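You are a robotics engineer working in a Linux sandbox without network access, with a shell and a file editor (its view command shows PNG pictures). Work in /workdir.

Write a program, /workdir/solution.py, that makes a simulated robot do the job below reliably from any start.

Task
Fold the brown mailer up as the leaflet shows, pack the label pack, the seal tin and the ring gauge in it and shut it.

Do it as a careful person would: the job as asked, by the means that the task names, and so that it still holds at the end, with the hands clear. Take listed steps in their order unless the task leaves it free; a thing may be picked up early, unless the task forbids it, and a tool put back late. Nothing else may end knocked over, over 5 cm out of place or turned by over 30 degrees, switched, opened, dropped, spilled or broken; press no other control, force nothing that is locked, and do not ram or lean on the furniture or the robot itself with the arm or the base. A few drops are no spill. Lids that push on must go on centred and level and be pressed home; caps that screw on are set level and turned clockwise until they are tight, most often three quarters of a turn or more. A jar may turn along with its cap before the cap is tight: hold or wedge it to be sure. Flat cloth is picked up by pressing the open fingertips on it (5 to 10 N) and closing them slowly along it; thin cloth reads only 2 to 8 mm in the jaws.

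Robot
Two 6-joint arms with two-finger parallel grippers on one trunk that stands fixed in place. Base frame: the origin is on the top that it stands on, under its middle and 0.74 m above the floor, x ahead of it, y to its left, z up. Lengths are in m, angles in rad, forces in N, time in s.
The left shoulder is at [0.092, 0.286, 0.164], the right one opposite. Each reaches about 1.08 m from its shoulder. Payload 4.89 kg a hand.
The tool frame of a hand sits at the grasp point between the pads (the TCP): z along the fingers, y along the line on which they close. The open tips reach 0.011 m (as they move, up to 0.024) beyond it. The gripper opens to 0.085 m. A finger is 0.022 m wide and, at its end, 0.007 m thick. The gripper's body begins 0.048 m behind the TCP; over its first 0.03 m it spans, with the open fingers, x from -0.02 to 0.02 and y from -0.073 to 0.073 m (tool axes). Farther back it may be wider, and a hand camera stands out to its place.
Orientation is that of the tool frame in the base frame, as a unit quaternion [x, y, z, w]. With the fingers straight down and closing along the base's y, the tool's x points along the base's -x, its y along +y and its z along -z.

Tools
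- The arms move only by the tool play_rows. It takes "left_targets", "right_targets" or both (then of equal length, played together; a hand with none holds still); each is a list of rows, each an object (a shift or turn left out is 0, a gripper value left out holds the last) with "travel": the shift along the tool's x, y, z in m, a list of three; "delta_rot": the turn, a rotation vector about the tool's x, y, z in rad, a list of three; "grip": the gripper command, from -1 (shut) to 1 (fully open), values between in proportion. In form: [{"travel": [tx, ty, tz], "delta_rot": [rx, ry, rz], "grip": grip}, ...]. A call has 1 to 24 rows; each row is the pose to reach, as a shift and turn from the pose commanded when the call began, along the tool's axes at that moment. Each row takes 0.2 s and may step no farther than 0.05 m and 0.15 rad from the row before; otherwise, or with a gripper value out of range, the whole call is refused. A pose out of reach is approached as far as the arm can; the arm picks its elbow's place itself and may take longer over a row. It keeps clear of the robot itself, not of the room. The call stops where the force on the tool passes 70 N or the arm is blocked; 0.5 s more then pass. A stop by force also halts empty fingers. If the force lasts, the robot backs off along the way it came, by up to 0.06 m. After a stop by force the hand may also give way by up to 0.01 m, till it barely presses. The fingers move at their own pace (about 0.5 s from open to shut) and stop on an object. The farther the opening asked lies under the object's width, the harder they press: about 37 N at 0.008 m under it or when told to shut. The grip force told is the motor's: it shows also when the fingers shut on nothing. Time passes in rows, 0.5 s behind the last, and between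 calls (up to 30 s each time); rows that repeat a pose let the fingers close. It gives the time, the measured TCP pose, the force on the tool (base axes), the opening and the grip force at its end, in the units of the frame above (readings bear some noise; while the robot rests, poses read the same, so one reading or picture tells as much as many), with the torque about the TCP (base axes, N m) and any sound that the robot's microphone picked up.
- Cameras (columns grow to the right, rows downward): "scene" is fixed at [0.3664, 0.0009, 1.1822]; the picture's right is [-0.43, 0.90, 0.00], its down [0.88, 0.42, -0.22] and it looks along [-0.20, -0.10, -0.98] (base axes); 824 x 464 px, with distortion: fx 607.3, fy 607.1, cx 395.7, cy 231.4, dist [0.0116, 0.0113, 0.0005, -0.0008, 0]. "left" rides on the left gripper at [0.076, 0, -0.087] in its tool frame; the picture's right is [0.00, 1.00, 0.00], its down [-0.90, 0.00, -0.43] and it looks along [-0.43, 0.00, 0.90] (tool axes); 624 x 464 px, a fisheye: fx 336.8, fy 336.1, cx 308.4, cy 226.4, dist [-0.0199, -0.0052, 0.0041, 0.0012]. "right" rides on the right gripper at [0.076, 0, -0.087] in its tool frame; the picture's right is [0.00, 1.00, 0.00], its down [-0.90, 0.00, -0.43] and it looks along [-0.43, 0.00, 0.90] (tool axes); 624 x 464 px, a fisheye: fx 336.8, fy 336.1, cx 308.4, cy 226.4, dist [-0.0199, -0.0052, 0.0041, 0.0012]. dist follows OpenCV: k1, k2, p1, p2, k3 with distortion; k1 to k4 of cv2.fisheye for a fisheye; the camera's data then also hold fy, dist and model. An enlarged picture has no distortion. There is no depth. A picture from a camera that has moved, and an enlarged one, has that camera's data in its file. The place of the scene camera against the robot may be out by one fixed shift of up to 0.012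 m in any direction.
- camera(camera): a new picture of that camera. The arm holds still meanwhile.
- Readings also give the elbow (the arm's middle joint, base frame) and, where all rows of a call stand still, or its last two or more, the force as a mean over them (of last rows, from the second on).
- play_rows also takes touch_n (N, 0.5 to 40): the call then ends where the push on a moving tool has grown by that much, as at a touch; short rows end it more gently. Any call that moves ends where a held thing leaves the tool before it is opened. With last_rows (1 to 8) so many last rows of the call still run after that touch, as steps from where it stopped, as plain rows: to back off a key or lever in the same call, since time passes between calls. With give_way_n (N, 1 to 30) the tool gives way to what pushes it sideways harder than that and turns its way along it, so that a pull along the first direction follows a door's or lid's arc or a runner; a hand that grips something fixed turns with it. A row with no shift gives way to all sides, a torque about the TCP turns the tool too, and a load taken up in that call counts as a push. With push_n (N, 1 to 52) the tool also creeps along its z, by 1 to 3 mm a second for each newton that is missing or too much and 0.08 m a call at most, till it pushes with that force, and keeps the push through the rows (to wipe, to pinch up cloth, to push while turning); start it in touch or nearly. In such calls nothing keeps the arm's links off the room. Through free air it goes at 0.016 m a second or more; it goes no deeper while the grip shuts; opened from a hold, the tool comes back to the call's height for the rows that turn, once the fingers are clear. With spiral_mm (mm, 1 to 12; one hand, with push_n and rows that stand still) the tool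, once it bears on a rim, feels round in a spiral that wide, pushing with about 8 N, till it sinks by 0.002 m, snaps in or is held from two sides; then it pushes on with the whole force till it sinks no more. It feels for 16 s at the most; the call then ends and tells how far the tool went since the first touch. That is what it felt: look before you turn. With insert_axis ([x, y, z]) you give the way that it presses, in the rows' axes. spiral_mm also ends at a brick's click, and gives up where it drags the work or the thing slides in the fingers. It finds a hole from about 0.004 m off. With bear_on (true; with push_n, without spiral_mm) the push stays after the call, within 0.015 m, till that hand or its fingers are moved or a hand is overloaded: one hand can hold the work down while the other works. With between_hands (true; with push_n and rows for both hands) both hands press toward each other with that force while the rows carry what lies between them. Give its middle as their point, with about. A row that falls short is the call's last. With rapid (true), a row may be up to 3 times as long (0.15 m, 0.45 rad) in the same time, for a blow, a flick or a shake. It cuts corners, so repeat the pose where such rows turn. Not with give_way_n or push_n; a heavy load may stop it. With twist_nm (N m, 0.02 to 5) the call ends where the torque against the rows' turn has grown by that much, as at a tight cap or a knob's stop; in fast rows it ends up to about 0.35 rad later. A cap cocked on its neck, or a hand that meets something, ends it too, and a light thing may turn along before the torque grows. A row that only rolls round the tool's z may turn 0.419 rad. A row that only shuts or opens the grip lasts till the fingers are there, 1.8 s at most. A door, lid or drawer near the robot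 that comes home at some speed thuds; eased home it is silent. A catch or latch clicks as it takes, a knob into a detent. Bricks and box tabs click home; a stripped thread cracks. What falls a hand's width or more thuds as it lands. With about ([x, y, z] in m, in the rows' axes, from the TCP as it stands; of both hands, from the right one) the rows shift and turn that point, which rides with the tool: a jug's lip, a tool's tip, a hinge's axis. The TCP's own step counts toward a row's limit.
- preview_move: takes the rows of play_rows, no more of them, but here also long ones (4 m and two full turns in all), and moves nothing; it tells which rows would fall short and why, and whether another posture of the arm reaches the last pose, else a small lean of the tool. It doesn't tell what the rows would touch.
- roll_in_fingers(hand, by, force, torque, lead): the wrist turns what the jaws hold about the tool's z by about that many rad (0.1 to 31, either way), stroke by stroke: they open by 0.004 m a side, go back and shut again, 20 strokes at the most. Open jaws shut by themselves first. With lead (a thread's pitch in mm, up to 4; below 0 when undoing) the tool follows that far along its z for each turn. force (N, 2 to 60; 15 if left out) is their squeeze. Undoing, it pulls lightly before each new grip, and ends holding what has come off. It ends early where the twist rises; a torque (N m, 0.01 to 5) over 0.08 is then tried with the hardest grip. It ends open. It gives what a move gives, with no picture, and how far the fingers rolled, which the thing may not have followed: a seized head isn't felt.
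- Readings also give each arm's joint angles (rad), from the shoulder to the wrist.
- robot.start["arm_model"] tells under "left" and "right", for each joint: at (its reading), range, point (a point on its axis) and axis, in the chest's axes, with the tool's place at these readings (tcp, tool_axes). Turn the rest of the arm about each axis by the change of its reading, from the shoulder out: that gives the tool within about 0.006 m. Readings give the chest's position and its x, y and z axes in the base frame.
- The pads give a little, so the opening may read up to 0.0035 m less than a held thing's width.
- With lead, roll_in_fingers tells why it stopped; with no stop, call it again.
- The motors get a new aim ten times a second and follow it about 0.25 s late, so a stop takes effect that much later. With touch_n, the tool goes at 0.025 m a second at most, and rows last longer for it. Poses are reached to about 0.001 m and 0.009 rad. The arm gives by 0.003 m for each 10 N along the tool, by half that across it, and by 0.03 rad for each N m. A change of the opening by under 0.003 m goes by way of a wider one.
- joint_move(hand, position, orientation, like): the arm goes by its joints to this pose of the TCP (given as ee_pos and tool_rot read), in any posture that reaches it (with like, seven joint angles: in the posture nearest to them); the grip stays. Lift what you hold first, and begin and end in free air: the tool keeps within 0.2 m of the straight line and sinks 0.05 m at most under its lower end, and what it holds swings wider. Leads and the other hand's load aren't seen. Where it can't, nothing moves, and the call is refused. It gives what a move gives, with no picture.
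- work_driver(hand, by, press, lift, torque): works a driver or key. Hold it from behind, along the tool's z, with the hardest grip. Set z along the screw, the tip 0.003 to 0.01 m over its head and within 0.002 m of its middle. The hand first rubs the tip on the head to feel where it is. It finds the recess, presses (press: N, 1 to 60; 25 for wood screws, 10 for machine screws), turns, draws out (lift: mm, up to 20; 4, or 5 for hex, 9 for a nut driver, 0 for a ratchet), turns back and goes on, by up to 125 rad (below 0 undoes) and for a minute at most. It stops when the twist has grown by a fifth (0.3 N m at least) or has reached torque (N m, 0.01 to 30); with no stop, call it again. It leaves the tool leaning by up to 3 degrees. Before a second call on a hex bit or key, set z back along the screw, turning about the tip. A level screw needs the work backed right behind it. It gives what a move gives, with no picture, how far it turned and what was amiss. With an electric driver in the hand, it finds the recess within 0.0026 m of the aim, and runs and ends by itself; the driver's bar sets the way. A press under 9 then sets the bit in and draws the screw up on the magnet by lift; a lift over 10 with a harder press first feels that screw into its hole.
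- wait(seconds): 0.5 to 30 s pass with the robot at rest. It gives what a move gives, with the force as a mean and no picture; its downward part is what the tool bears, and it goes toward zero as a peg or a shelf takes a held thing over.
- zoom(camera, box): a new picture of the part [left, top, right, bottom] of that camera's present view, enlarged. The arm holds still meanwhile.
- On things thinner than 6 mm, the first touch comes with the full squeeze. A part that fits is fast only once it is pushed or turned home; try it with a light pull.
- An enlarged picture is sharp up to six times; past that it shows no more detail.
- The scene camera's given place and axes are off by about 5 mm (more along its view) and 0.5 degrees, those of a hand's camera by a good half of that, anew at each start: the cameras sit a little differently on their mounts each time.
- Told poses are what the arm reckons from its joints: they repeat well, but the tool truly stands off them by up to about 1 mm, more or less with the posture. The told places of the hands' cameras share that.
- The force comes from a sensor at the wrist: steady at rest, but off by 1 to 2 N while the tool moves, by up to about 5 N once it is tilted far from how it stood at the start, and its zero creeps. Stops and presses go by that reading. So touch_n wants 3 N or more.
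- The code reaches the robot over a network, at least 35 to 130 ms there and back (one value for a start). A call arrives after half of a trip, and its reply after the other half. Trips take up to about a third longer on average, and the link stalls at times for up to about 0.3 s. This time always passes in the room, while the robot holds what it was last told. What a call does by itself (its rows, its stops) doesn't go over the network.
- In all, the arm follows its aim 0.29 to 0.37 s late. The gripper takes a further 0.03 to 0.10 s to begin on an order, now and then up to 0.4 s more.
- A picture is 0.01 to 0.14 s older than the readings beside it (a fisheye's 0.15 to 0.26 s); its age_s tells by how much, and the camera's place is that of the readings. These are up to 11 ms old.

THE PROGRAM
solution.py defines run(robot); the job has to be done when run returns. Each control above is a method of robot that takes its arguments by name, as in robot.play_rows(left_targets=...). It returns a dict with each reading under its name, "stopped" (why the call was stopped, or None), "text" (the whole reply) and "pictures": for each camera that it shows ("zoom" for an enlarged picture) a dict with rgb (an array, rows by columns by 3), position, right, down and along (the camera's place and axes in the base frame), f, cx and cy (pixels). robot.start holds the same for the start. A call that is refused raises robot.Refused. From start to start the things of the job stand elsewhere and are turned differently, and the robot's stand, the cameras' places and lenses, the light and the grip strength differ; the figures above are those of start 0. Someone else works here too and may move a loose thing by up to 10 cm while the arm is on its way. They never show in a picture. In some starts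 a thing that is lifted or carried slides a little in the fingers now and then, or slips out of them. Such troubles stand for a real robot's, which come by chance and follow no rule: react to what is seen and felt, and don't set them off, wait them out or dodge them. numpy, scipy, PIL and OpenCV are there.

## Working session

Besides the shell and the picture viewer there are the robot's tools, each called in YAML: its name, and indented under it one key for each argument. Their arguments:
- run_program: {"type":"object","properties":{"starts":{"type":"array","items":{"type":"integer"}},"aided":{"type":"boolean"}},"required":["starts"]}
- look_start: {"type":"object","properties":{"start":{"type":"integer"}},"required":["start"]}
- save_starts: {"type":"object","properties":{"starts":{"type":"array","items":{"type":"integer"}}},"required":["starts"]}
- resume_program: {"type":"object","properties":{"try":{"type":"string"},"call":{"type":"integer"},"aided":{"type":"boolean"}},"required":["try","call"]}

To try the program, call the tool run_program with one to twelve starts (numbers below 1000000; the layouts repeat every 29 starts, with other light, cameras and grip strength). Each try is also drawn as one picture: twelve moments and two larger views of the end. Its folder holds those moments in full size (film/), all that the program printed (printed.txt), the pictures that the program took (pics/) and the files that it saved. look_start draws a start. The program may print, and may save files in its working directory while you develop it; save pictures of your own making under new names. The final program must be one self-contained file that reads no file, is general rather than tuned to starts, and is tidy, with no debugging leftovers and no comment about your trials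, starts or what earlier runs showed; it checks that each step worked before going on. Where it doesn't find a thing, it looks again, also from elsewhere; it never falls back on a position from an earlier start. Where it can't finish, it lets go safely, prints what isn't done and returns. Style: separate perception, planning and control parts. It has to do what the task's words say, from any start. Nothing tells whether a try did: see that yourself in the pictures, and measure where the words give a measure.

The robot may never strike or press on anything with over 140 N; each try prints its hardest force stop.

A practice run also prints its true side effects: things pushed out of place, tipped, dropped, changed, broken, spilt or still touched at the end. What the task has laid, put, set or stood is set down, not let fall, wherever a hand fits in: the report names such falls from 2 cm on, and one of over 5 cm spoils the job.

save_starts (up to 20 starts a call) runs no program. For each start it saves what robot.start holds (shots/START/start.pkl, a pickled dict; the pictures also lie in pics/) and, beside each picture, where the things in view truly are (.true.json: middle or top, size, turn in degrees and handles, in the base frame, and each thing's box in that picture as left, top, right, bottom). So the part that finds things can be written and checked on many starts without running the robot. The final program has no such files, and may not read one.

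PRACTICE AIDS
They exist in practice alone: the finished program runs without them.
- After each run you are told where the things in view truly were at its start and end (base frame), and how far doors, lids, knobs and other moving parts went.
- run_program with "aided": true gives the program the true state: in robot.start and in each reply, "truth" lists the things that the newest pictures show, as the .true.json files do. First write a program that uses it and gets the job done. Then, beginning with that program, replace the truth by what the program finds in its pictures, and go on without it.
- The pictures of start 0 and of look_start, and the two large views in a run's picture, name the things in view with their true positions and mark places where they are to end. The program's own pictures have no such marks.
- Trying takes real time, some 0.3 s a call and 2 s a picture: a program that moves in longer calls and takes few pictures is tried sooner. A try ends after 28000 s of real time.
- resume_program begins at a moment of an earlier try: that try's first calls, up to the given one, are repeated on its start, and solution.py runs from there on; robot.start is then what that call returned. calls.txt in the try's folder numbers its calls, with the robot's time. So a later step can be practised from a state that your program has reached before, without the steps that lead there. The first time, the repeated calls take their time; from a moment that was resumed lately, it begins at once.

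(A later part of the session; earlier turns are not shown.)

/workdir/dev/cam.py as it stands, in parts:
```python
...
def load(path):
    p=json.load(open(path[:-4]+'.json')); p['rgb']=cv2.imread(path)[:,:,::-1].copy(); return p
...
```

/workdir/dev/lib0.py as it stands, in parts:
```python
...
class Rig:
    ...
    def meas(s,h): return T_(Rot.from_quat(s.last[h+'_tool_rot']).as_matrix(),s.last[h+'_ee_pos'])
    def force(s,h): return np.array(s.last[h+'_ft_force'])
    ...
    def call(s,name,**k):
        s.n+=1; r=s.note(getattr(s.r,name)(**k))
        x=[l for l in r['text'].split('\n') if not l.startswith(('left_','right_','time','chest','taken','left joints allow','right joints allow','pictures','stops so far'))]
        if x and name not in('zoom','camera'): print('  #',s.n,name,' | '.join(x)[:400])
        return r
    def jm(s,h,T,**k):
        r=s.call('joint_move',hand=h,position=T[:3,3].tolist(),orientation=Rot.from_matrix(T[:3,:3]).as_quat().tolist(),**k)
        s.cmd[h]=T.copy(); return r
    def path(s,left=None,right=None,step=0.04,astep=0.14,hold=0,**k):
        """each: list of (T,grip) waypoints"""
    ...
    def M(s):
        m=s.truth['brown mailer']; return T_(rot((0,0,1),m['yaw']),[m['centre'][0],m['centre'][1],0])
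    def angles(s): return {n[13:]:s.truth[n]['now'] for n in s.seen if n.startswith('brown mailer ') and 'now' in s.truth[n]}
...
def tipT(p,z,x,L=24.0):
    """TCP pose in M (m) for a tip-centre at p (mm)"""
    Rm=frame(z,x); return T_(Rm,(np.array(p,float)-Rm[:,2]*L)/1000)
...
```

View /workdir/view/a.png

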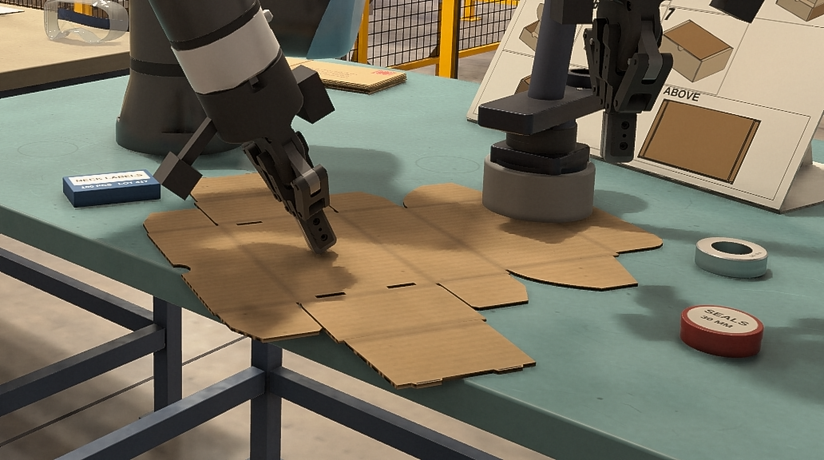

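```bash
cd /workdir; ls; ls dev runs; cat dev/b; cat dev/lib0.py
```

```text
__pycache__
dev
pics
runs
shots
solution.py
start0
view
dev:
an7.py
b
cam.py
e1.py
e2.py
e3.py
e4.py
e5.py
e6.py
e7.py
geom.py
grect.py
kin.py
lib0.py
m.py
maps.py
overview.py
t.py

runs:
002_start1
004_start14
005_start16
006_start16
007_start16
008_start16
009_start17
010_start16
011_start16
012_start16
013_start16
014_start27
015_start27
016_start25
017_start27
018_start27
019_start27
#!/bin/bash
cd /workdir; cat "$@" > solution.py; python3 -m py_compile solution.py
import numpy as np, json, cv2
from scipy.spatial.transform import Rotation as Rot, Slerp
np.set_printoptions(precision=4, suppress=True, linewidth=200)
def T_(R=np.eye(3),p=(0,0,0)):
    T=np.eye(4); T[:3,:3]=R; T[:3,3]=p; return T
def unit(v): v=np.asarray(v,float); return v/np.linalg.norm(v)
def rot(ax,deg): return Rot.from_rotvec(unit(ax)*np.radians(deg)).as_matrix()
def frame(z,x):
    z=unit(z); x=np.asarray(x,float); x=unit(x-z*(x@z)); return np.column_stack([x,np.cross(z,x),z])
def interp(A,B,t):
    r=Rot.from_matrix(A[:3,:3].T@B[:3,:3]).as_rotvec()
    return T_(A[:3,:3]@Rot.from_rotvec(r*t).as_matrix(),A[:3,3]*(1-t)+B[:3,3]*t)
def dist(A,B): return np.linalg.norm(A[:3,3]-B[:3,3]),Rot.from_matrix(A[:3,:3].T@B[:3,:3]).magnitude()
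H=('left','right')
class Rig:
    def __init__(s,robot):
        s.r=robot; s.last=robot.start; s.cmd={h:s.meas(h) for h in H}; s.grip={h:1.0 for h in H}; s.truth={}; s.n=0; s.note(robot.start)
    def meas(s,h): return T_(Rot.from_quat(s.last[h+'_tool_rot']).as_matrix(),s.last[h+'_ee_pos'])
    def force(s,h): return np.array(s.last[h+'_ft_force'])
    def note(s,r):
        if 'left_ee_pos' in r or 'right_ee_pos' in r: s.last={**s.last,**r}
        t=r.get('truth')
        if t:
            s.seen=[]
            for th in (t['things'] if isinstance(t,dict) else t): s.truth[th['name']]=th; s.seen.append(th['name'])
        return r
    def call(s,name,**k):
        s.n+=1; r=s.note(getattr(s.r,name)(**k))
        x=[l for l in r['text'].split('\n') if not l.startswith(('left_','right_','time','chest','taken','left joints allow','right joints allow','pictures','stops so far'))]
        if x and name not in('zoom','camera'): print('  #',s.n,name,' | '.join(x)[:400])
        return r
    def jm(s,h,T,**k):
        r=s.call('joint_move',hand=h,position=T[:3,3].tolist(),orientation=Rot.from_matrix(T[:3,:3]).as_quat().tolist(),**k)
        s.cmd[h]=T.copy(); return r
    def path(s,left=None,right=None,step=0.04,astep=0.14,hold=0,**k):
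        """each: list of (T,grip) waypoints"""
        W={h:w for h,w in zip(H,(left,right)) if w is not None}
        n=max(len(w) for w in W.values()); rows={h:[] for h in W}; cur={h:(s.cmd[h],s.grip[h]) for h in W}
        for i in range(n):
            nx={}
            for h,w in W.items():
                e=w[min(i,len(w)-1)]; T,g=e if isinstance(e,tuple) else (e,None)
                nx[h]=(cur[h][0] if T is None else T,cur[h][1] if g is None else g)
            m=max(1,*[int(np.ceil(max(dist(cur[h][0],nx[h][0])[0]/step,dist(cur[h][0],nx[h][0])[1]/astep)-1e-6)) for h in W])
            for h in W:
                for j in range(1,m+1): rows[h].append((interp(cur[h][0],nx[h][0],j/m),cur[h][1]+(nx[h][1]-cur[h][1])*j/m))
            cur=nx
        for h in W: rows[h]+=[rows[h][-1]]*hold
        N=len(next(iter(rows.values())))
        for a in range(0,N,24):
            arg={}
            for h in W:
                inv=np.linalg.inv(s.cmd[h]); L=[]
                for T,g in rows[h][a:a+24]:
                    D=inv@T; L.append({'travel':D[:3,3].tolist(),'delta_rot':Rot.from_matrix(D[:3,:3]).as_rotvec().tolist(),'grip':float(np.clip(g,-1,1))})
                arg[h+'_targets']=L
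            r=s.call('play_rows',**arg,**k)
            for h in W: s.cmd[h],s.grip[h]=rows[h][a:a+24][-1]
            if r['stopped']:
                print('STOP',s.n,r['stopped'][:110])
                for h in W: s.cmd[h]=s.meas(h)
                break
        return r
    def M(s):
        m=s.truth['brown mailer']; return T_(rot((0,0,1),m['yaw']),[m['centre'][0],m['centre'][1],0])
    def angles(s): return {n[13:]:s.truth[n]['now'] for n in s.seen if n.startswith('brown mailer ') and 'now' in s.truth[n]}
def gw(w): return w/0.085*2-1
def tipT(p,z,x,L=24.0):
    """TCP pose in M (m) for a tip-centre at p (mm)"""
    Rm=frame(z,x); return T_(Rm,(np.array(p,float)-Rm[:,2]*L)/1000)
def snap(R,name,c,size=0.25,cam='scene'):
    p=R.r.start['pictures']['scene'] if 'scene' in R.r.start.get('pictures',{}) else None
    if p is None:
        if not hasattr(R,'sc'): R.sc=R.call('camera',camera='scene')['pictures']['scene']
        p=R.sc
    d=np.array(c)-p['position']; z=d@p['along']; u=p['cx']+p['f']*(d@p['right'])/z; v=p['cy']+p['f']*(d@p['down'])/z; h=p['f']*size/z/2
    r=R.call('zoom',camera='scene',box=[int(max(0,u-h*1.77)),int(max(0,v-h)),int(min(824,u+h*1.77)),int(min(464,v+h))])
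    return r
```

```bash
cd /workdir; cat dev/kin.py; cat dev/e2.py; cat dev/e5.py; cat dev/cam.py; cat dev/t.py; cat dev/m.py
```

```text
BASE=np.array([0.06,0.42,0.164]); MIR=np.array([1,-1,1.])
LO=np.array([-2.967,-1.658,0.035,-1.152,-2.967,-3.054]); HI=np.array([2.967,1.955,2.862,4.765,2.967,3.054])
UP=np.array([0,0,1.])
def q6(r,h): q=list(r[h+'_joint angles']); return np.array(q[:2]+q[3:])
def chain(h,q):
    q=np.atleast_2d(q); c=lambda a:np.cos(a)[:,None]; s=lambda a:np.sin(a)[:,None]
    u=c(q[:,0])*[1,0,0]-s(q[:,0])*[0,1,0]; w=np.cross(UP,u)
    d1=s(q[:,1])*u+c(q[:,1])*UP; d2=s(q[:,1]+q[:,2])*u+c(q[:,1]+q[:,2])*UP
    ph=q[:,1]+q[:,2]-q[:,3]; a=c(ph)*u-s(ph)*UP
    z=-c(q[:,4])*w-s(q[:,4])*np.cross(a,w); x=-c(q[:,5])*a+s(q[:,5])*np.cross(z,a)
    sh=BASE-0.138*w; el=BASE+0.425*d1-0.007*w; w1=el+0.392*d2; w2=w1-0.127*w; w3=w2+0.1*a; tcp=w3+0.242*z
    o=dict(base=BASE+0*w,w=w,d1=d1,d2=d2,a=a,z=z,x=x,sh=sh,el=el,w1=w1,w2=w2,w3=w3,tcp=tcp)
    if h=='right': o={k:v*MIR for k,v in o.items()}
    o['y']=np.cross(o['z'],o['x']); return o
def fk(h,q):
    o=chain(h,q); return T_(np.column_stack([o['x'][0],o['y'][0],o['z'][0]]),o['tcp'][0])
def ik(h,T,sho=1,flip=1):
    T=np.asarray(T).reshape(-1,4,4); m=MIR if h=='right' else 1
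    x,z,p=T[:,:3,0]*m,T[:,:3,2]*m,T[:,:3,3]*m
    d=p-0.242*z-BASE; r=np.hypot(d[:,0],d[:,1]); ok=r>0.1345
    off=np.arcsin(np.clip(0.134/r,-1,1)); q0=-np.arctan2(d[:,1],d[:,0])-(off if sho>0 else np.pi-off)
    q0=(q0+np.pi)%(2*np.pi)-np.pi
    u=np.stack([np.cos(q0),-np.sin(q0),0*q0],1); w=np.cross(UP,u)
    q5=flip*np.arccos(np.clip(-(z*w).sum(1),-1,1)); a=np.cross(z,w)/np.sin(q5)[:,None]
    ph=np.arctan2(-a[:,2],(a*u).sum(1)); e=d-0.1*a; eu,ez=(e*u).sum(1),e[:,2]
    ce=(eu**2+ez**2-0.425**2-0.392**2)/(2*0.425*0.392); ok&=abs(ce)<1
    q3=np.arccos(np.clip(ce,-1,1)); q1=np.arctan2(eu,ez)-np.arctan2(0.392*np.sin(q3),0.425+0.392*np.cos(q3))
    q1=(q1+np.pi)%(2*np.pi)-np.pi
    q4=(q1+q3-ph+1.335)%(2*np.pi)-1.335
    q7=np.arctan2((x*np.cross(z,a)).sum(1),-(x*a).sum(1))
    q=np.stack([q0,q1,q3,q4,q5,q7],1)
    return q,np.where(ok,np.minimum(q-LO,HI-q).min(1),-1)
CAPN=['shoulder','upj','upper','elbow','fore','wr1','wr2','wr3','body','link','finger','cam','box']
def capsules(h,q,width=0.0):
    o=chain(h,q); w,z,x,y,t=o['w'],o['z'],o['x'],o['y'],o['tcp']
    C=[(o['base']-0.1*UP,o['base']+0.02*UP,.06),(o['sh']-0.02*w,o['sh']+0.1*w,.06),(o['sh'],o['sh']+0.4*o['d1'],.05),
       (o['el']-0.14*w,o['el']-0.02*w,.055),(o['el']+0.01*o['d2'],o['w1'],.038),(o['w1']+0.02*w,o['w1']-0.12*w,.04),
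       (o['w2']-0.01*o['a'],o['w2']+0.11*o['a'],.04),(o['w3']-0.02*z,o['w3']+0.08*z,.04),(t-0.15*z,t-0.1*z,.04),
       (t-0.065*z-0.045*y,t-0.065*z+0.045*y,.02),(t-0.04*z,t+0.012*z,.013),(t-0.1*z+0.076*x,t-0.115*z+0.04*x,.018),(t-0.098*z-0.04*x,t-0.11*z-0.04*x,.02)]
    return np.stack([c[0] for c in C],1),np.stack([c[1] for c in C],1),np.array([c[2] for c in C])
def segdist(a,b,c,d):
    u,v,w=b-a,d-c,a-c; dot=lambda p,q:(p*q).sum(-1)
    A,B,C,D,E=dot(u,u)+1e-12,dot(u,v),dot(v,v)+1e-12,dot(u,w),dot(v,w)
    s=np.clip((B*E-C*D)/np.maximum(A*C-B*B,1e-12),0,1); t=np.clip((B*s+E)/C,0,1); s=np.clip((B*t-D)/A,0,1)
    return np.linalg.norm(w+s[...,None]*u-t[...,None]*v,axis=-1)
def gaps(P,Q):
    return segdist(P[0][:,:,None],P[1][:,:,None],Q[0][:,None],Q[1][:,None])-P[2][:,None]-Q[2][None]
MAST=(np.array([[[0,0,-0.02],[-0.07,0,0.095],[-0.003,0,0.1],[-0.068,0,0.4]]]),np.array([[[0,0,0.03],[0.045,0,0.095],[-0.068,0,0.4],[-0.17,0,0.76]]]),np.array([0.05,0.03,0.02,0.02]))
SELF=np.array([[j>=i+4 and i<5 for j in range(13)] for i in range(13)])
def run(robot):
    R=Rig(robot); M=R.M(); Mi=np.linalg.inv(M)
    def log(t):
        m=R.truth['brown mailer']; T=Mi@R.meas('right')
        print(t,np.round(T[1:3,3]*1000+24*T[1:3,2],1),np.round(M[:3,:3].T@R.last.get('right_mean force',R.force('right')),1),np.round(M[:3,:3].T@R.force('left'),1),{k:v for k,v in R.angles().items() if abs(v)>0.1},m['tilt'] or '')
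    zl,xl=(-0.25,-0.8,-1),(0,-1,0)
    z,x=(0,0,-1),(0,-1,0); X=-45
    R.jm('left',M@tipT((20,-30,100),zl,xl))
    R.jm('right',M@tipT((X,-160,100),z,x))
    R.path(left=[(M@tipT((0,-35,18),zl,xl),-1)],right=[(M@tipT((X,-140,3),z,x),-1)],hold=2)
    R.path(left=[M@tipT((0,-35,-3),zl,xl)],hold=2); log('hold')
    for zz in (-1,):
        R.path(right=[M@tipT((X,-140,zz),z,x)],hold=2); log('down%d'%zz)
    for y in (-130,-127):
        R.path(right=[M@tipT((X,y,-1),z,x)],hold=2); log('touch%d'%y)
    r0=127-11-56.5
    def pose(yy,zz,tilt):
        zt=np.array([0,np.sin(np.radians(tilt)),-np.cos(np.radians(tilt))]); n=np.array([0,-zt[2],zt[1]])
        return M@tipT(np.array([X,yy,zz])-11*n,zt,x)
    def at(a,r=r0): 
        t=0; a=np.radians(a); return pose(-56.5-66.5*np.cos(a)+(66.5-r),-1+66.5*np.sin(a),t)
    for a in(5,10,15,20,27,35,42):
        R.path(right=[at(a)],hold=2); log('arc%d'%a)
    if R.angles()['front wall']<15: return
    R.path(right=[at(42,r0+40)]); log('rel30')
    def push(a,r=52):
        a=np.radians(a); return pose(-56.5-r*np.cos(a)-1.5*np.sin(a),1.5+r*np.sin(a)-1.5*np.cos(a),30)
    R.path(right=[at(14,r0+25),push(15)]); log('under')
    lo=15
    for top in(45,60,75,90,105,120):
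        R.path(right=[push(b) for b in np.arange(lo,top,15)]+[push(top)],hold=2); log('push%d'%top)
        lo=max(15,top-45)
        R.path(right=[push(b) for b in np.arange(top,lo,-15)[1:]]+[push(lo)]); log('back')
    R.call('wait',seconds=10); log('wait')
def run(robot):
    R=Rig(robot); M=R.M(); Mi=np.linalg.inv(M)
    def log(t):
        m=R.truth['brown mailer']
        print(t,np.round(M[:3,:3].T@R.force('left'),1),np.round(M[:3,:3].T@R.force('right'),1),{k:v for k,v in R.angles().items() if abs(v)>0.7},m['centre'],m['yaw'],m['tilt'] or '')
    zl,xl=(0,0.5,-1),(0,-1,0)
    z,x=(0,0,-1),(0.34,0.94,0); X=122
    R.jm('right',M@tipT((-20,0,100),zl,xl))
    R.jm('left',M@tipT((X+8,240,100),z,x))
    R.path(right=[(M@tipT((0,0,18),zl,xl),-1)],left=[(M@tipT((X+8,240,3),z,x),-1)],hold=2)
    R.path(right=[M@tipT((0,0,-1),zl,xl)],left=[M@tipT((X+8,240,-0.5),z,x)],hold=1); log('hold')
    for y in(232,225,221,218):
        R.path(left=[M@tipT((X+2,y,-0.5),z,x)],step=0.003,hold=1); log('edge%d'%y)
    for a in (3,7,12,18,25,32,40):
        r=212-4-56.5; b=np.radians(a)
        R.path(left=[M@tipT((X+2,56.5+11+r*np.cos(b),-1+(r+4)*np.sin(b)),z,x)],step=0.01); log('arc%d'%a)
    snap(R,'a',M[:3,3]+M[:3,1]*.1,0.4)
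import numpy as np, cv2, json
def load(path):
    p=json.load(open(path[:-4]+'.json')); p['rgb']=cv2.imread(path)[:,:,::-1].copy(); return p
def project(p,P):
    P=np.asarray(P,float); d=P-np.asarray(p['position'])
    x=d@np.asarray(p['right']); y=d@np.asarray(p['down']); z=d@np.asarray(p['along'])
    f=p['f']; fy=p.get('fy',f); k=p.get('dist'); m=p.get('model')
    if m=='fisheye':
        r=np.hypot(x,y); th=np.arctan2(r,z); t2=th*th
        td=th*(1+k[0]*t2+k[1]*t2**2+k[2]*t2**3+k[3]*t2**4); s=td/np.maximum(r,1e-9)
        u,v=x*s,y*s
    else:
        u,v=x/z,y/z
        if k is not None:
            r2=u*u+v*v; g=1+k[0]*r2+k[1]*r2*r2+k[4]*r2**3
            u,v=u*g+2*k[2]*u*v+k[3]*(r2+2*u*u), v*g+k[2]*(r2+2*v*v)+2*k[3]*u*v
    return np.stack([f*u+p['cx'],fy*v+p['cy']],-1)
def rect(p,c,yaw,xr,yr,res,z=0.003):
    xs=np.arange(xr[0],xr[1],res); ys=np.arange(yr[1],yr[0],-res)
    X,Y=np.meshgrid(xs,ys); a=np.radians(yaw)
    P=np.stack([c[0]+np.cos(a)*X-np.sin(a)*Y,c[1]+np.sin(a)*X+np.cos(a)*Y,X*0+z],-1)
    uv=project(p,P).astype(np.float32)
    return cv2.remap(p['rgb'],uv[...,0],uv[...,1],cv2.INTER_CUBIC)
exec(open('/workdir/dev/lib0.py').read()); exec(open('/workdir/dev/kin.py').read())
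#!/usr/bin/env python3
"""montage: m.py out cols width files..."""
import sys, cv2, numpy as np, os
out,cols,w=sys.argv[1],int(sys.argv[2]),int(sys.argv[3])
ims=[]
for f in sys.argv[4:]:
    im=cv2.imread(f); h=int(im.shape[0]*w/im.shape[1])
    im=cv2.resize(im,(w,h),interpolation=cv2.INTER_AREA if w<im.shape[1] else cv2.INTER_CUBIC)
    cv2.putText(im,os.path.basename(f)[:-4],(4,16),0,0.5,(0,0,0),3);cv2.putText(im,os.path.basename(f)[:-4],(4,16),0,0.5,(0,255,255),1)
    ims.append(im)
rows=[]
for i in range(0,len(ims),cols):
    r=ims[i:i+cols]; H=max(x.shape[0] for x in r)
    r=[np.pad(x,((0,H-x.shape[0]),(0,0),(0,0))) for x in r]
    while len(r)<cols: r.append(r[0]*0)
    rows.append(np.hstack(r))
cv2.imwrite(out,np.vstack(rows))
```

View /workdir/start0/pics/000_scene.png

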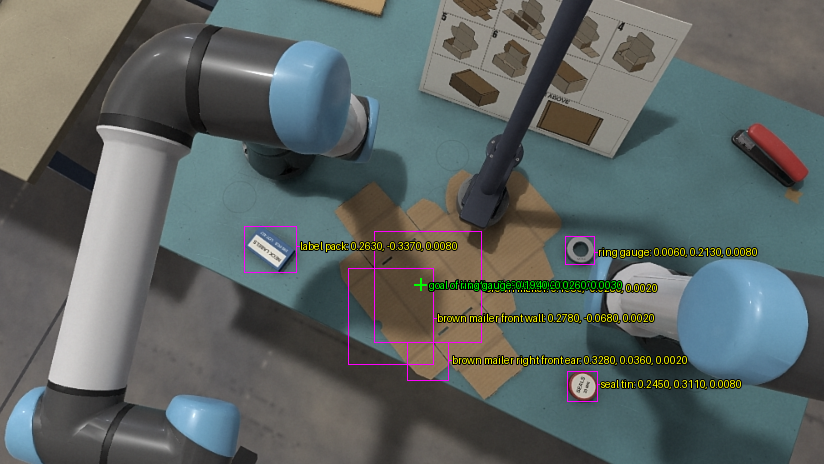

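```bash
cd /workdir; ls view runs/019_start27 runs/019_start27/film runs/019_start27/pics; cat runs/019_start27/printed.txt | head -50; cat runs/019_start27/calls.txt; cat dev/geom.py | head -60
```

```text
runs/019_start27:
calls.txt
film
film.png
pics
printed.txt
solution.py

runs/019_start27/film:
00_0s.png
01_0s.png
02_5s.png
03_5s.png
04_5s.png
05_12s.png
06_12s.png
07_17s.png
08_17s.png
09_17s.png
10_22s.png
11_22s.png

runs/019_start27/pics:
000_left.json
000_left.png
000_right.json
000_right.png
000_scene.json
000_scene.png
019_zoom.json
019_zoom.png

view:
a.png
ov0.png
ov1.png
ov2.png
ov3.png
ov4.png
hold [-0.2  0.7  2.2] [-5.2  4.1 27.6] {} [0.238, -0.062, 0.002] 64.0 
  # 5 play_rows stopped in row 5 (left hand): the force on the tool passed its limit at 70 N (the readings are from after the stop); the commanded pose is now the measured one
STOP 5 stopped in row 5 (left hand): the force on the tool passed its limit at 70 N (the readings are from after the 
edge232 [-0.  -0.4  1.3] [-0.9  0.5  4.3] {} [0.238, -0.062, 0.002] 64.0 
edge225 [-0.   1.4  4.2] [-0.4  0.3  3. ] {} [0.238, -0.062, 0.002] 64.0 
  # 7 play_rows stopped in row 3 (left hand): the force on the tool passed its limit at 70 N (the readings are from after the stop); the commanded pose is now the measured one
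STOP 7 stopped in row 3 (left hand): the force on the tool passed its limit at 70 N (the readings are from after the 
edge221 [ 0.3  0.1 -0.1] [-0.4  0.   1.3] {} [0.238, -0.062, 0.002] 64.0 
edge218 [0.6 1.4 4.1] [-0.7  0.1  0.5] {} [0.241, -0.065, 0.002] 63.0 
arc3 [ 0.3  0.3 -0.1] [-0.5 -0.1  0.6] {} [0.241, -0.065, 0.002] 63.0 
arc7 [-0.5  0.2 -0.5] [-0.6 -0.1  0.2] {} [0.241, -0.065, 0.002] 63.0 
arc12 [-0.4  0.3 -0.2] [-0.4  0.   0. ] {} [0.241, -0.065, 0.002] 63.0 
arc18 [ 0.1  0.4 -0.2] [-0.5  0.1  0. ] {} [0.241, -0.065, 0.002] 63.0 
arc25 [-0.1  0.4 -0.2] [-0.7  0.   0. ] {} [0.241, -0.065, 0.002] 63.0 
arc32 [ 0.   0.1 -0.5] [-0.6 -0.1  0. ] {} [0.241, -0.065, 0.002] 63.0 
arc40 [ 0.4  0.2 -0.3] [-0.8 -0.  -0.2] {} [0.241, -0.065, 0.002] 63.0 
1 3.6 s joint_move
2 5.4 s joint_move
3 7.2 s play_rows
4 8.3 s play_rows
5 9.8 s play_rows
6 11.5 s play_rows
7 12.6 s play_rows
8 14.0 s play_rows
9 14.9 s play_rows
10 16.1 s play_rows
11 17.2 s play_rows
12 18.3 s play_rows
13 19.5 s play_rows
14 20.6 s play_rows
15 22.0 s play_rows
16 22.0 s zoom
import json, numpy as np, glob, collections
D=collections.defaultdict(lambda: collections.defaultdict(list))
O=collections.defaultdict(list)
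for s in range(29):
    T={}
    for c in('scene','left','right'):
        for t in json.load(open(f'shots/{s}/pics/000_{c}.true.json'))['things']: T[t['name']]=t
    m=T['brown mailer']; a=np.radians(m['yaw']); c=np.array(m['centre'][:2])
    R=np.array([[np.cos(a),-np.sin(a)],[np.sin(a),np.cos(a)]])
    for n,t in T.items():
        if n.startswith('brown mailer '):
            for k in('centre','pivot','top'):
                if k in t: D[n][k].append(R.T@(np.array(t[k][:2])-c))
            if 'handles' in t: D[n]['h'].append(R.T@(np.array(t['handles'][0][:2])-c))
            if 'axis' in t: D[n]['axis'].append(R.T@(np.array(t['axis'][:2])))
        elif n not in('brown mailer','label pack','seal tin','ring gauge'):
            O[n].append((s,t.get('centre'),t.get('size'),t.get('yaw')))
for n in sorted(D):
    print(n,len(D[n].get('centre',[])),{k:np.round(np.mean(v,0)*(1 if k=='axis' else 1000),1).tolist() for k,v in D[n].items()})
for n in O:
    print(n)
    for o in O[n]: print('   ',o)
```

```bash
cd /workdir; grep -h -i "touch" runs/*/printed.txt | grep "#" | cut -c1-420 | sort -u -k4 | head -6; echo; cat runs/013_start16/printed.txt | cut -c1-170 | head -40; cat dev/e4.py; cat dev/maps.py | head -40
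```

```text
rest [-108.8   29.6] [-0.7 -0.7  0. ] 59.0 60.6
hold [-109.8   28.6] [-1.1 -1.   0.1] 59.0 63.9
push140 [-26.6  34.1] [-1.7 -7.8  2. ] 137.6 66.0
back [-95.   42.6] [-1.3 -1.  -0.1] 69.8 67.6
push160 [-21.5  26.6] [ -1.3 -13.6  14.1] 150.6 70.2
back [-95.1  43.4] [-1.1 -0.4 -0.3] 79.6 72.4
push176 [-17.9  18.6] [ -4.  -12.3  28.9] 161.9 75.4
back [-94.6  43.2] [-0.3 -0.7  0. ] 87.8 77.8
push176 [-17.2  18.7] [ -2.  -12.5  22.7] 161.9 91.4
back [-94.6  43. ] [-1.3 -1.1  0. ] 97.0 93.8
wait [-94.4  43.1] [-1.1 -1.   0. ] 96.9 104.5
rev [-56.2  52. ] [-1.8  8.3  6.2] 74.2 107.6
rest [-20.3  54.6] [-0.9  0.1 -0.2] 83.1 108.6
rev [-77.8  49.3] [-0.9  2.2 -0.4] 53.7 109.8
rest [-19.9  55.2] [-0.9 -0.2 -0.7] 78.4 111.0
rev [-93.1  39.9] [0.1 1.5 0.4] 39.4 112.2
rest [-19.7  55.1] [-0.4 -0.1 -0.8] 71.7 113.4
def run(robot):
    R=Rig(robot); M=R.M(); Mi=np.linalg.inv(M); R.grip={'left':-1,'right':-1}
    def log(t):
        T=Mi@R.meas('right')
        print(t,np.round(T[1:3,3]*1000+24*T[1:3,2],1),np.round(M[:3,:3].T@R.force('right'),1),R.angles().get('front wall'),R.last['time'])
    X=-45; x=(0,-1,0)
    def pose(yy,zz,tilt):
        zt=np.array([0,np.sin(np.radians(tilt)),-np.cos(np.radians(tilt))]); n=np.array([0,-zt[2],zt[1]])
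        return M@tipT(np.array([X,yy,zz])-11*n,zt,x)
    def push(a,r=55):
        t=np.clip(172-a,0,30); a=np.radians(a); return pose(-56.5-r*np.cos(a)-1.5*np.sin(a),1.5+r*np.sin(a)-1.5*np.cos(a),t)
    zl,xl=(-0.25,-0.8,-1),(0,-1,0)
    R.path(left=[M@tipT((0,-35,40),zl,xl),M@tipT((0,35,40),zl,xl)],right=[push(55),push(40)]); log('rest')
    R.jm('left',M@tipT((0,35,45),zl,xl)); R.jm('right',push(38))
    R.path(left=[M@tipT((0,35,15),zl,xl),M@tipT((0,35,-1),zl,xl)]); log('hold')
    lo=40
    for top,w in((140,0),(160,0),(176,0),(176,10)):
        R.path(right=[push(b) for b in np.arange(lo,top,20)]+[push(top)],hold=1)
        if w: R.call('wait',seconds=w)
        log('push%d'%top); lo=60
        R.path(right=[push(b) for b in np.arange(top,lo,-20)[1:]]+[push(lo)]); log('back')
    R.call('wait',seconds=10); log('wait')
    # reverse bend
    z=(0,0,-1); P=lambda y,h: M@tipT((X,y,h),z,x)
    R.path(right=[P(-100,90),P(-20,90),P(-20,55)])
    for y in(-70,-90,-105):
        R.path(right=[P(y+12,50 if y>-100 else 40)]); log('rev'); R.path(right=[P(-20,55)]); log('rest')
import sys,pickle; sys.path.insert(0,'dev')
from cam import *
ims=[]
for s in range(29):
    d=pickle.load(open(f'shots/{s}/start.pkl','rb')); p=d['pictures']['scene']
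    im=rect(p,[0,0],90,(-0.7,0.7),(-0.6,0.3),0.0044,0)[:,:,::-1].copy()
    px=lambda x,y:(int((y+0.7)/0.0044),int((x+0.3)/0.0044))
    for x in(0,.2,.3,.4,.5): cv2.line(im,px(x,-.7),px(x,-.6),(0,255,255),1); cv2.line(im,px(x,-.015),px(x,.015),(0,255,255),1)
    for c,r in(((0,0),.05),((.06,.42),.075),((.06,-.42),.075)): cv2.circle(im,px(*c),int(r/.0044),(0,0,255),1)
    cv2.putText(im,str(s),(3,16),0,.6,(0,0,255),2); ims.append(im)
ims.append(ims[0]*0)
cv2.imwrite('view/a.png',np.vstack([np.hstack(ims[i:i+5]) for i in range(0,30,5)]))
```

save_starts:
  starts: [45,74,103]

```text
shots/45: start.pkl, pics/000_scene.true.json, pics/000_right.true.json, pics/000_left.true.json
shots/74: start.pkl, pics/000_scene.true.json, pics/000_right.true.json, pics/000_left.true.json
shots/103: start.pkl, pics/000_scene.true.json, pics/000_right.true.json, pics/000_left.true.json
```

```bash
cd /workdir; python3 -c "
import pickle
for s in (16,45,74,103):
    d=pickle.load(open(f'shots/{s}/start.pkl','rb')); print(s,d['pictures']['scene']['f'],d['left_ee_pos'],d['pictures']['scene']['position'])
import json
for s in (16,45,74,103):
    for t in json.load(open(f'shots/{s}/pics/000_scene.true.json'))['things']:
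        if t['name']=='brown mailer': print(t)
"; nproc
```

```text
16 633.1 [0.4725, -0.0457, 0.3021] [0.6761 0.8489 0.6722]
45 633.1 [0.5606, -0.0137, 0.3358] [0.9488 0.7562 0.6119]
74 633.1 [0.4718, -0.0563, 0.2864] [0.64   0.9098 0.5541]
103 633.1 [0.3868, -0.0367, 0.3127] [0.6568 0.5659 0.3446]
{'name': 'brown mailer', 'centre': [0.331, -0.148, 0.002], 'size': [0.186, 0.113, 0.003], 'yaw': 81.0, 'tilt': 0, 'foot_top_z': [0.0, 0.003], 'box': [295, 242, 372, 301]}
{'name': 'brown mailer', 'centre': [0.331, -0.148, 0.002], 'size': [0.186, 0.113, 0.003], 'yaw': 81.0, 'tilt': 0, 'foot_top_z': [0.0, 0.003], 'box': [317, 263, 411, 317]}
{'name': 'brown mailer', 'centre': [0.331, -0.148, 0.002], 'size': [0.186, 0.113, 0.003], 'yaw': 81.0, 'tilt': 0, 'foot_top_z': [0.0, 0.003], 'box': [297, 263, 371, 312]}
{'name': 'brown mailer', 'centre': [0.331, -0.148, 0.002], 'size': [0.186, 0.113, 0.003], 'yaw': 81.0, 'tilt': 0, 'foot_top_z': [0.0, 0.003], 'box': [264, 253, 387, 321]}
2
```

```bash
cd /workdir; cat > dev/e8.py <<'E'
def run(robot):
    import time
    R=Rig(robot); M=R.M(); Mi=np.linalg.inv(M); key=robot.start['left_ee_pos'][0]
    F=lambda h:M[:3,:3].T@R.last.get(h+'_mean force',R.force(h))
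    def log(t,a=None):
        T=Mi@R.meas('right'); f=F('right'); A=R.angles().get('front wall',0); b=np.radians(A)
        print(t,np.round(T[:3,3]*1000+24*T[:3,2],1),np.round(f,1),'Fn %.2f'%(-(f[1]*np.sin(b)+f[2]*np.cos(b))),A,R.last['time'])
    z,x=(0,0,-1),(0,-1,0); X=-45
    if key<0.4:
        P=lambda a,b,c,zz=z:M@tipT((a,b,c),zz,x)
        R.jm('right',P(-200,-100,100)); R.path(right=[(P(-200,-100,8),-1)],hold=2); log('above')
        r=R.path(right=[P(-200,-100,-4)],touch_n=3); log('touch'); print(r['text'][:900])
        R.call('wait',seconds=0.5); log('w')
        T=Mi@R.meas('right'); z0=T[2,3]*1000-24
        R.path(right=[P(-200,-100,z0+3)],hold=2); log('up'); R.cmd['right']=R.meas('right')
        for dz in(1,0.5,0,-0.5,-1):
            R.path(right=[P(-200,-100,z0+dz)],hold=2); log('dz%.1f'%dz)
            R.path(right=[P(-200,-90,z0+dz)],step=0.003,hold=2); log(' x')
            R.path(right=[P(-210,-90,z0+dz)],step=0.003,hold=2); log(' y')
            R.path(right=[P(-210,-90,z0+3),P(-200,-100,z0+3)],hold=1)
        return
    top=105 if key>0.5 else 135
    zl,xl=(-0.25,-0.8,-1),(0,-1,0)
    R.jm('left',M@tipT((20,-30,100),zl,xl))
    R.jm('right',M@tipT((X,-160,100),z,x))
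    R.path(left=[(M@tipT((0,15,18),zl,xl),-1)],right=[(M@tipT((X,-140,5),z,x),-1)],hold=2)
    R.path(left=[M@tipT((0,15,-3),zl,xl)],right=[M@tipT((X,-140,0.3),z,x)],hold=2); log('hold'); print(F('left'))
    R.path(right=[M@tipT((X,-127,0.3),z,x)],step=0.004,hold=2); log('touch')
    r0=127-11-56.5
    def pose(yy,zz,tilt):
        zt=np.array([0,np.sin(np.radians(tilt)),-np.cos(np.radians(tilt))]); n=np.array([0,-zt[2],zt[1]])
        return M@tipT(np.array([X,yy,zz])-11*n,zt,x)
    def at(a,r=r0): 
        a=np.radians(a); return pose(-56.5-66.5*np.cos(a)+(66.5-r),0.3+66.5*np.sin(a),0)
    R.path(right=[at(a) for a in(5,10,15,20,27,35,42)],hold=2); log('arc')
    if R.angles()['front wall']<15: return
    R.path(right=[at(42,r0+40)]); log('rel')
    def push(a,r=52):
        a=np.radians(a); return pose(-56.5-r*np.cos(a)-1.5*np.sin(a),1.5+r*np.sin(a)-1.5*np.cos(a),30)
    R.path(right=[at(14,r0+25),push(15)]); log('under')
    for a in range(30,top+1,15):
        R.path(right=[push(a)],hold=2); log('push%d'%a)
    for w in(0,10,20,30,60):
        while w>0: R.call('wait',seconds=min(w,30)); w-=30
        log('held')
        R.path(right=[push(b) for b in np.arange(top,45,-20)[1:]]+[push(45)]); log('  rest')
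        R.path(right=[push(b) for b in np.arange(65,top,20)]+[push(top)],hold=2)
E
dev/b dev/lib0.py dev/e8.py
```

```text
(no output)
```

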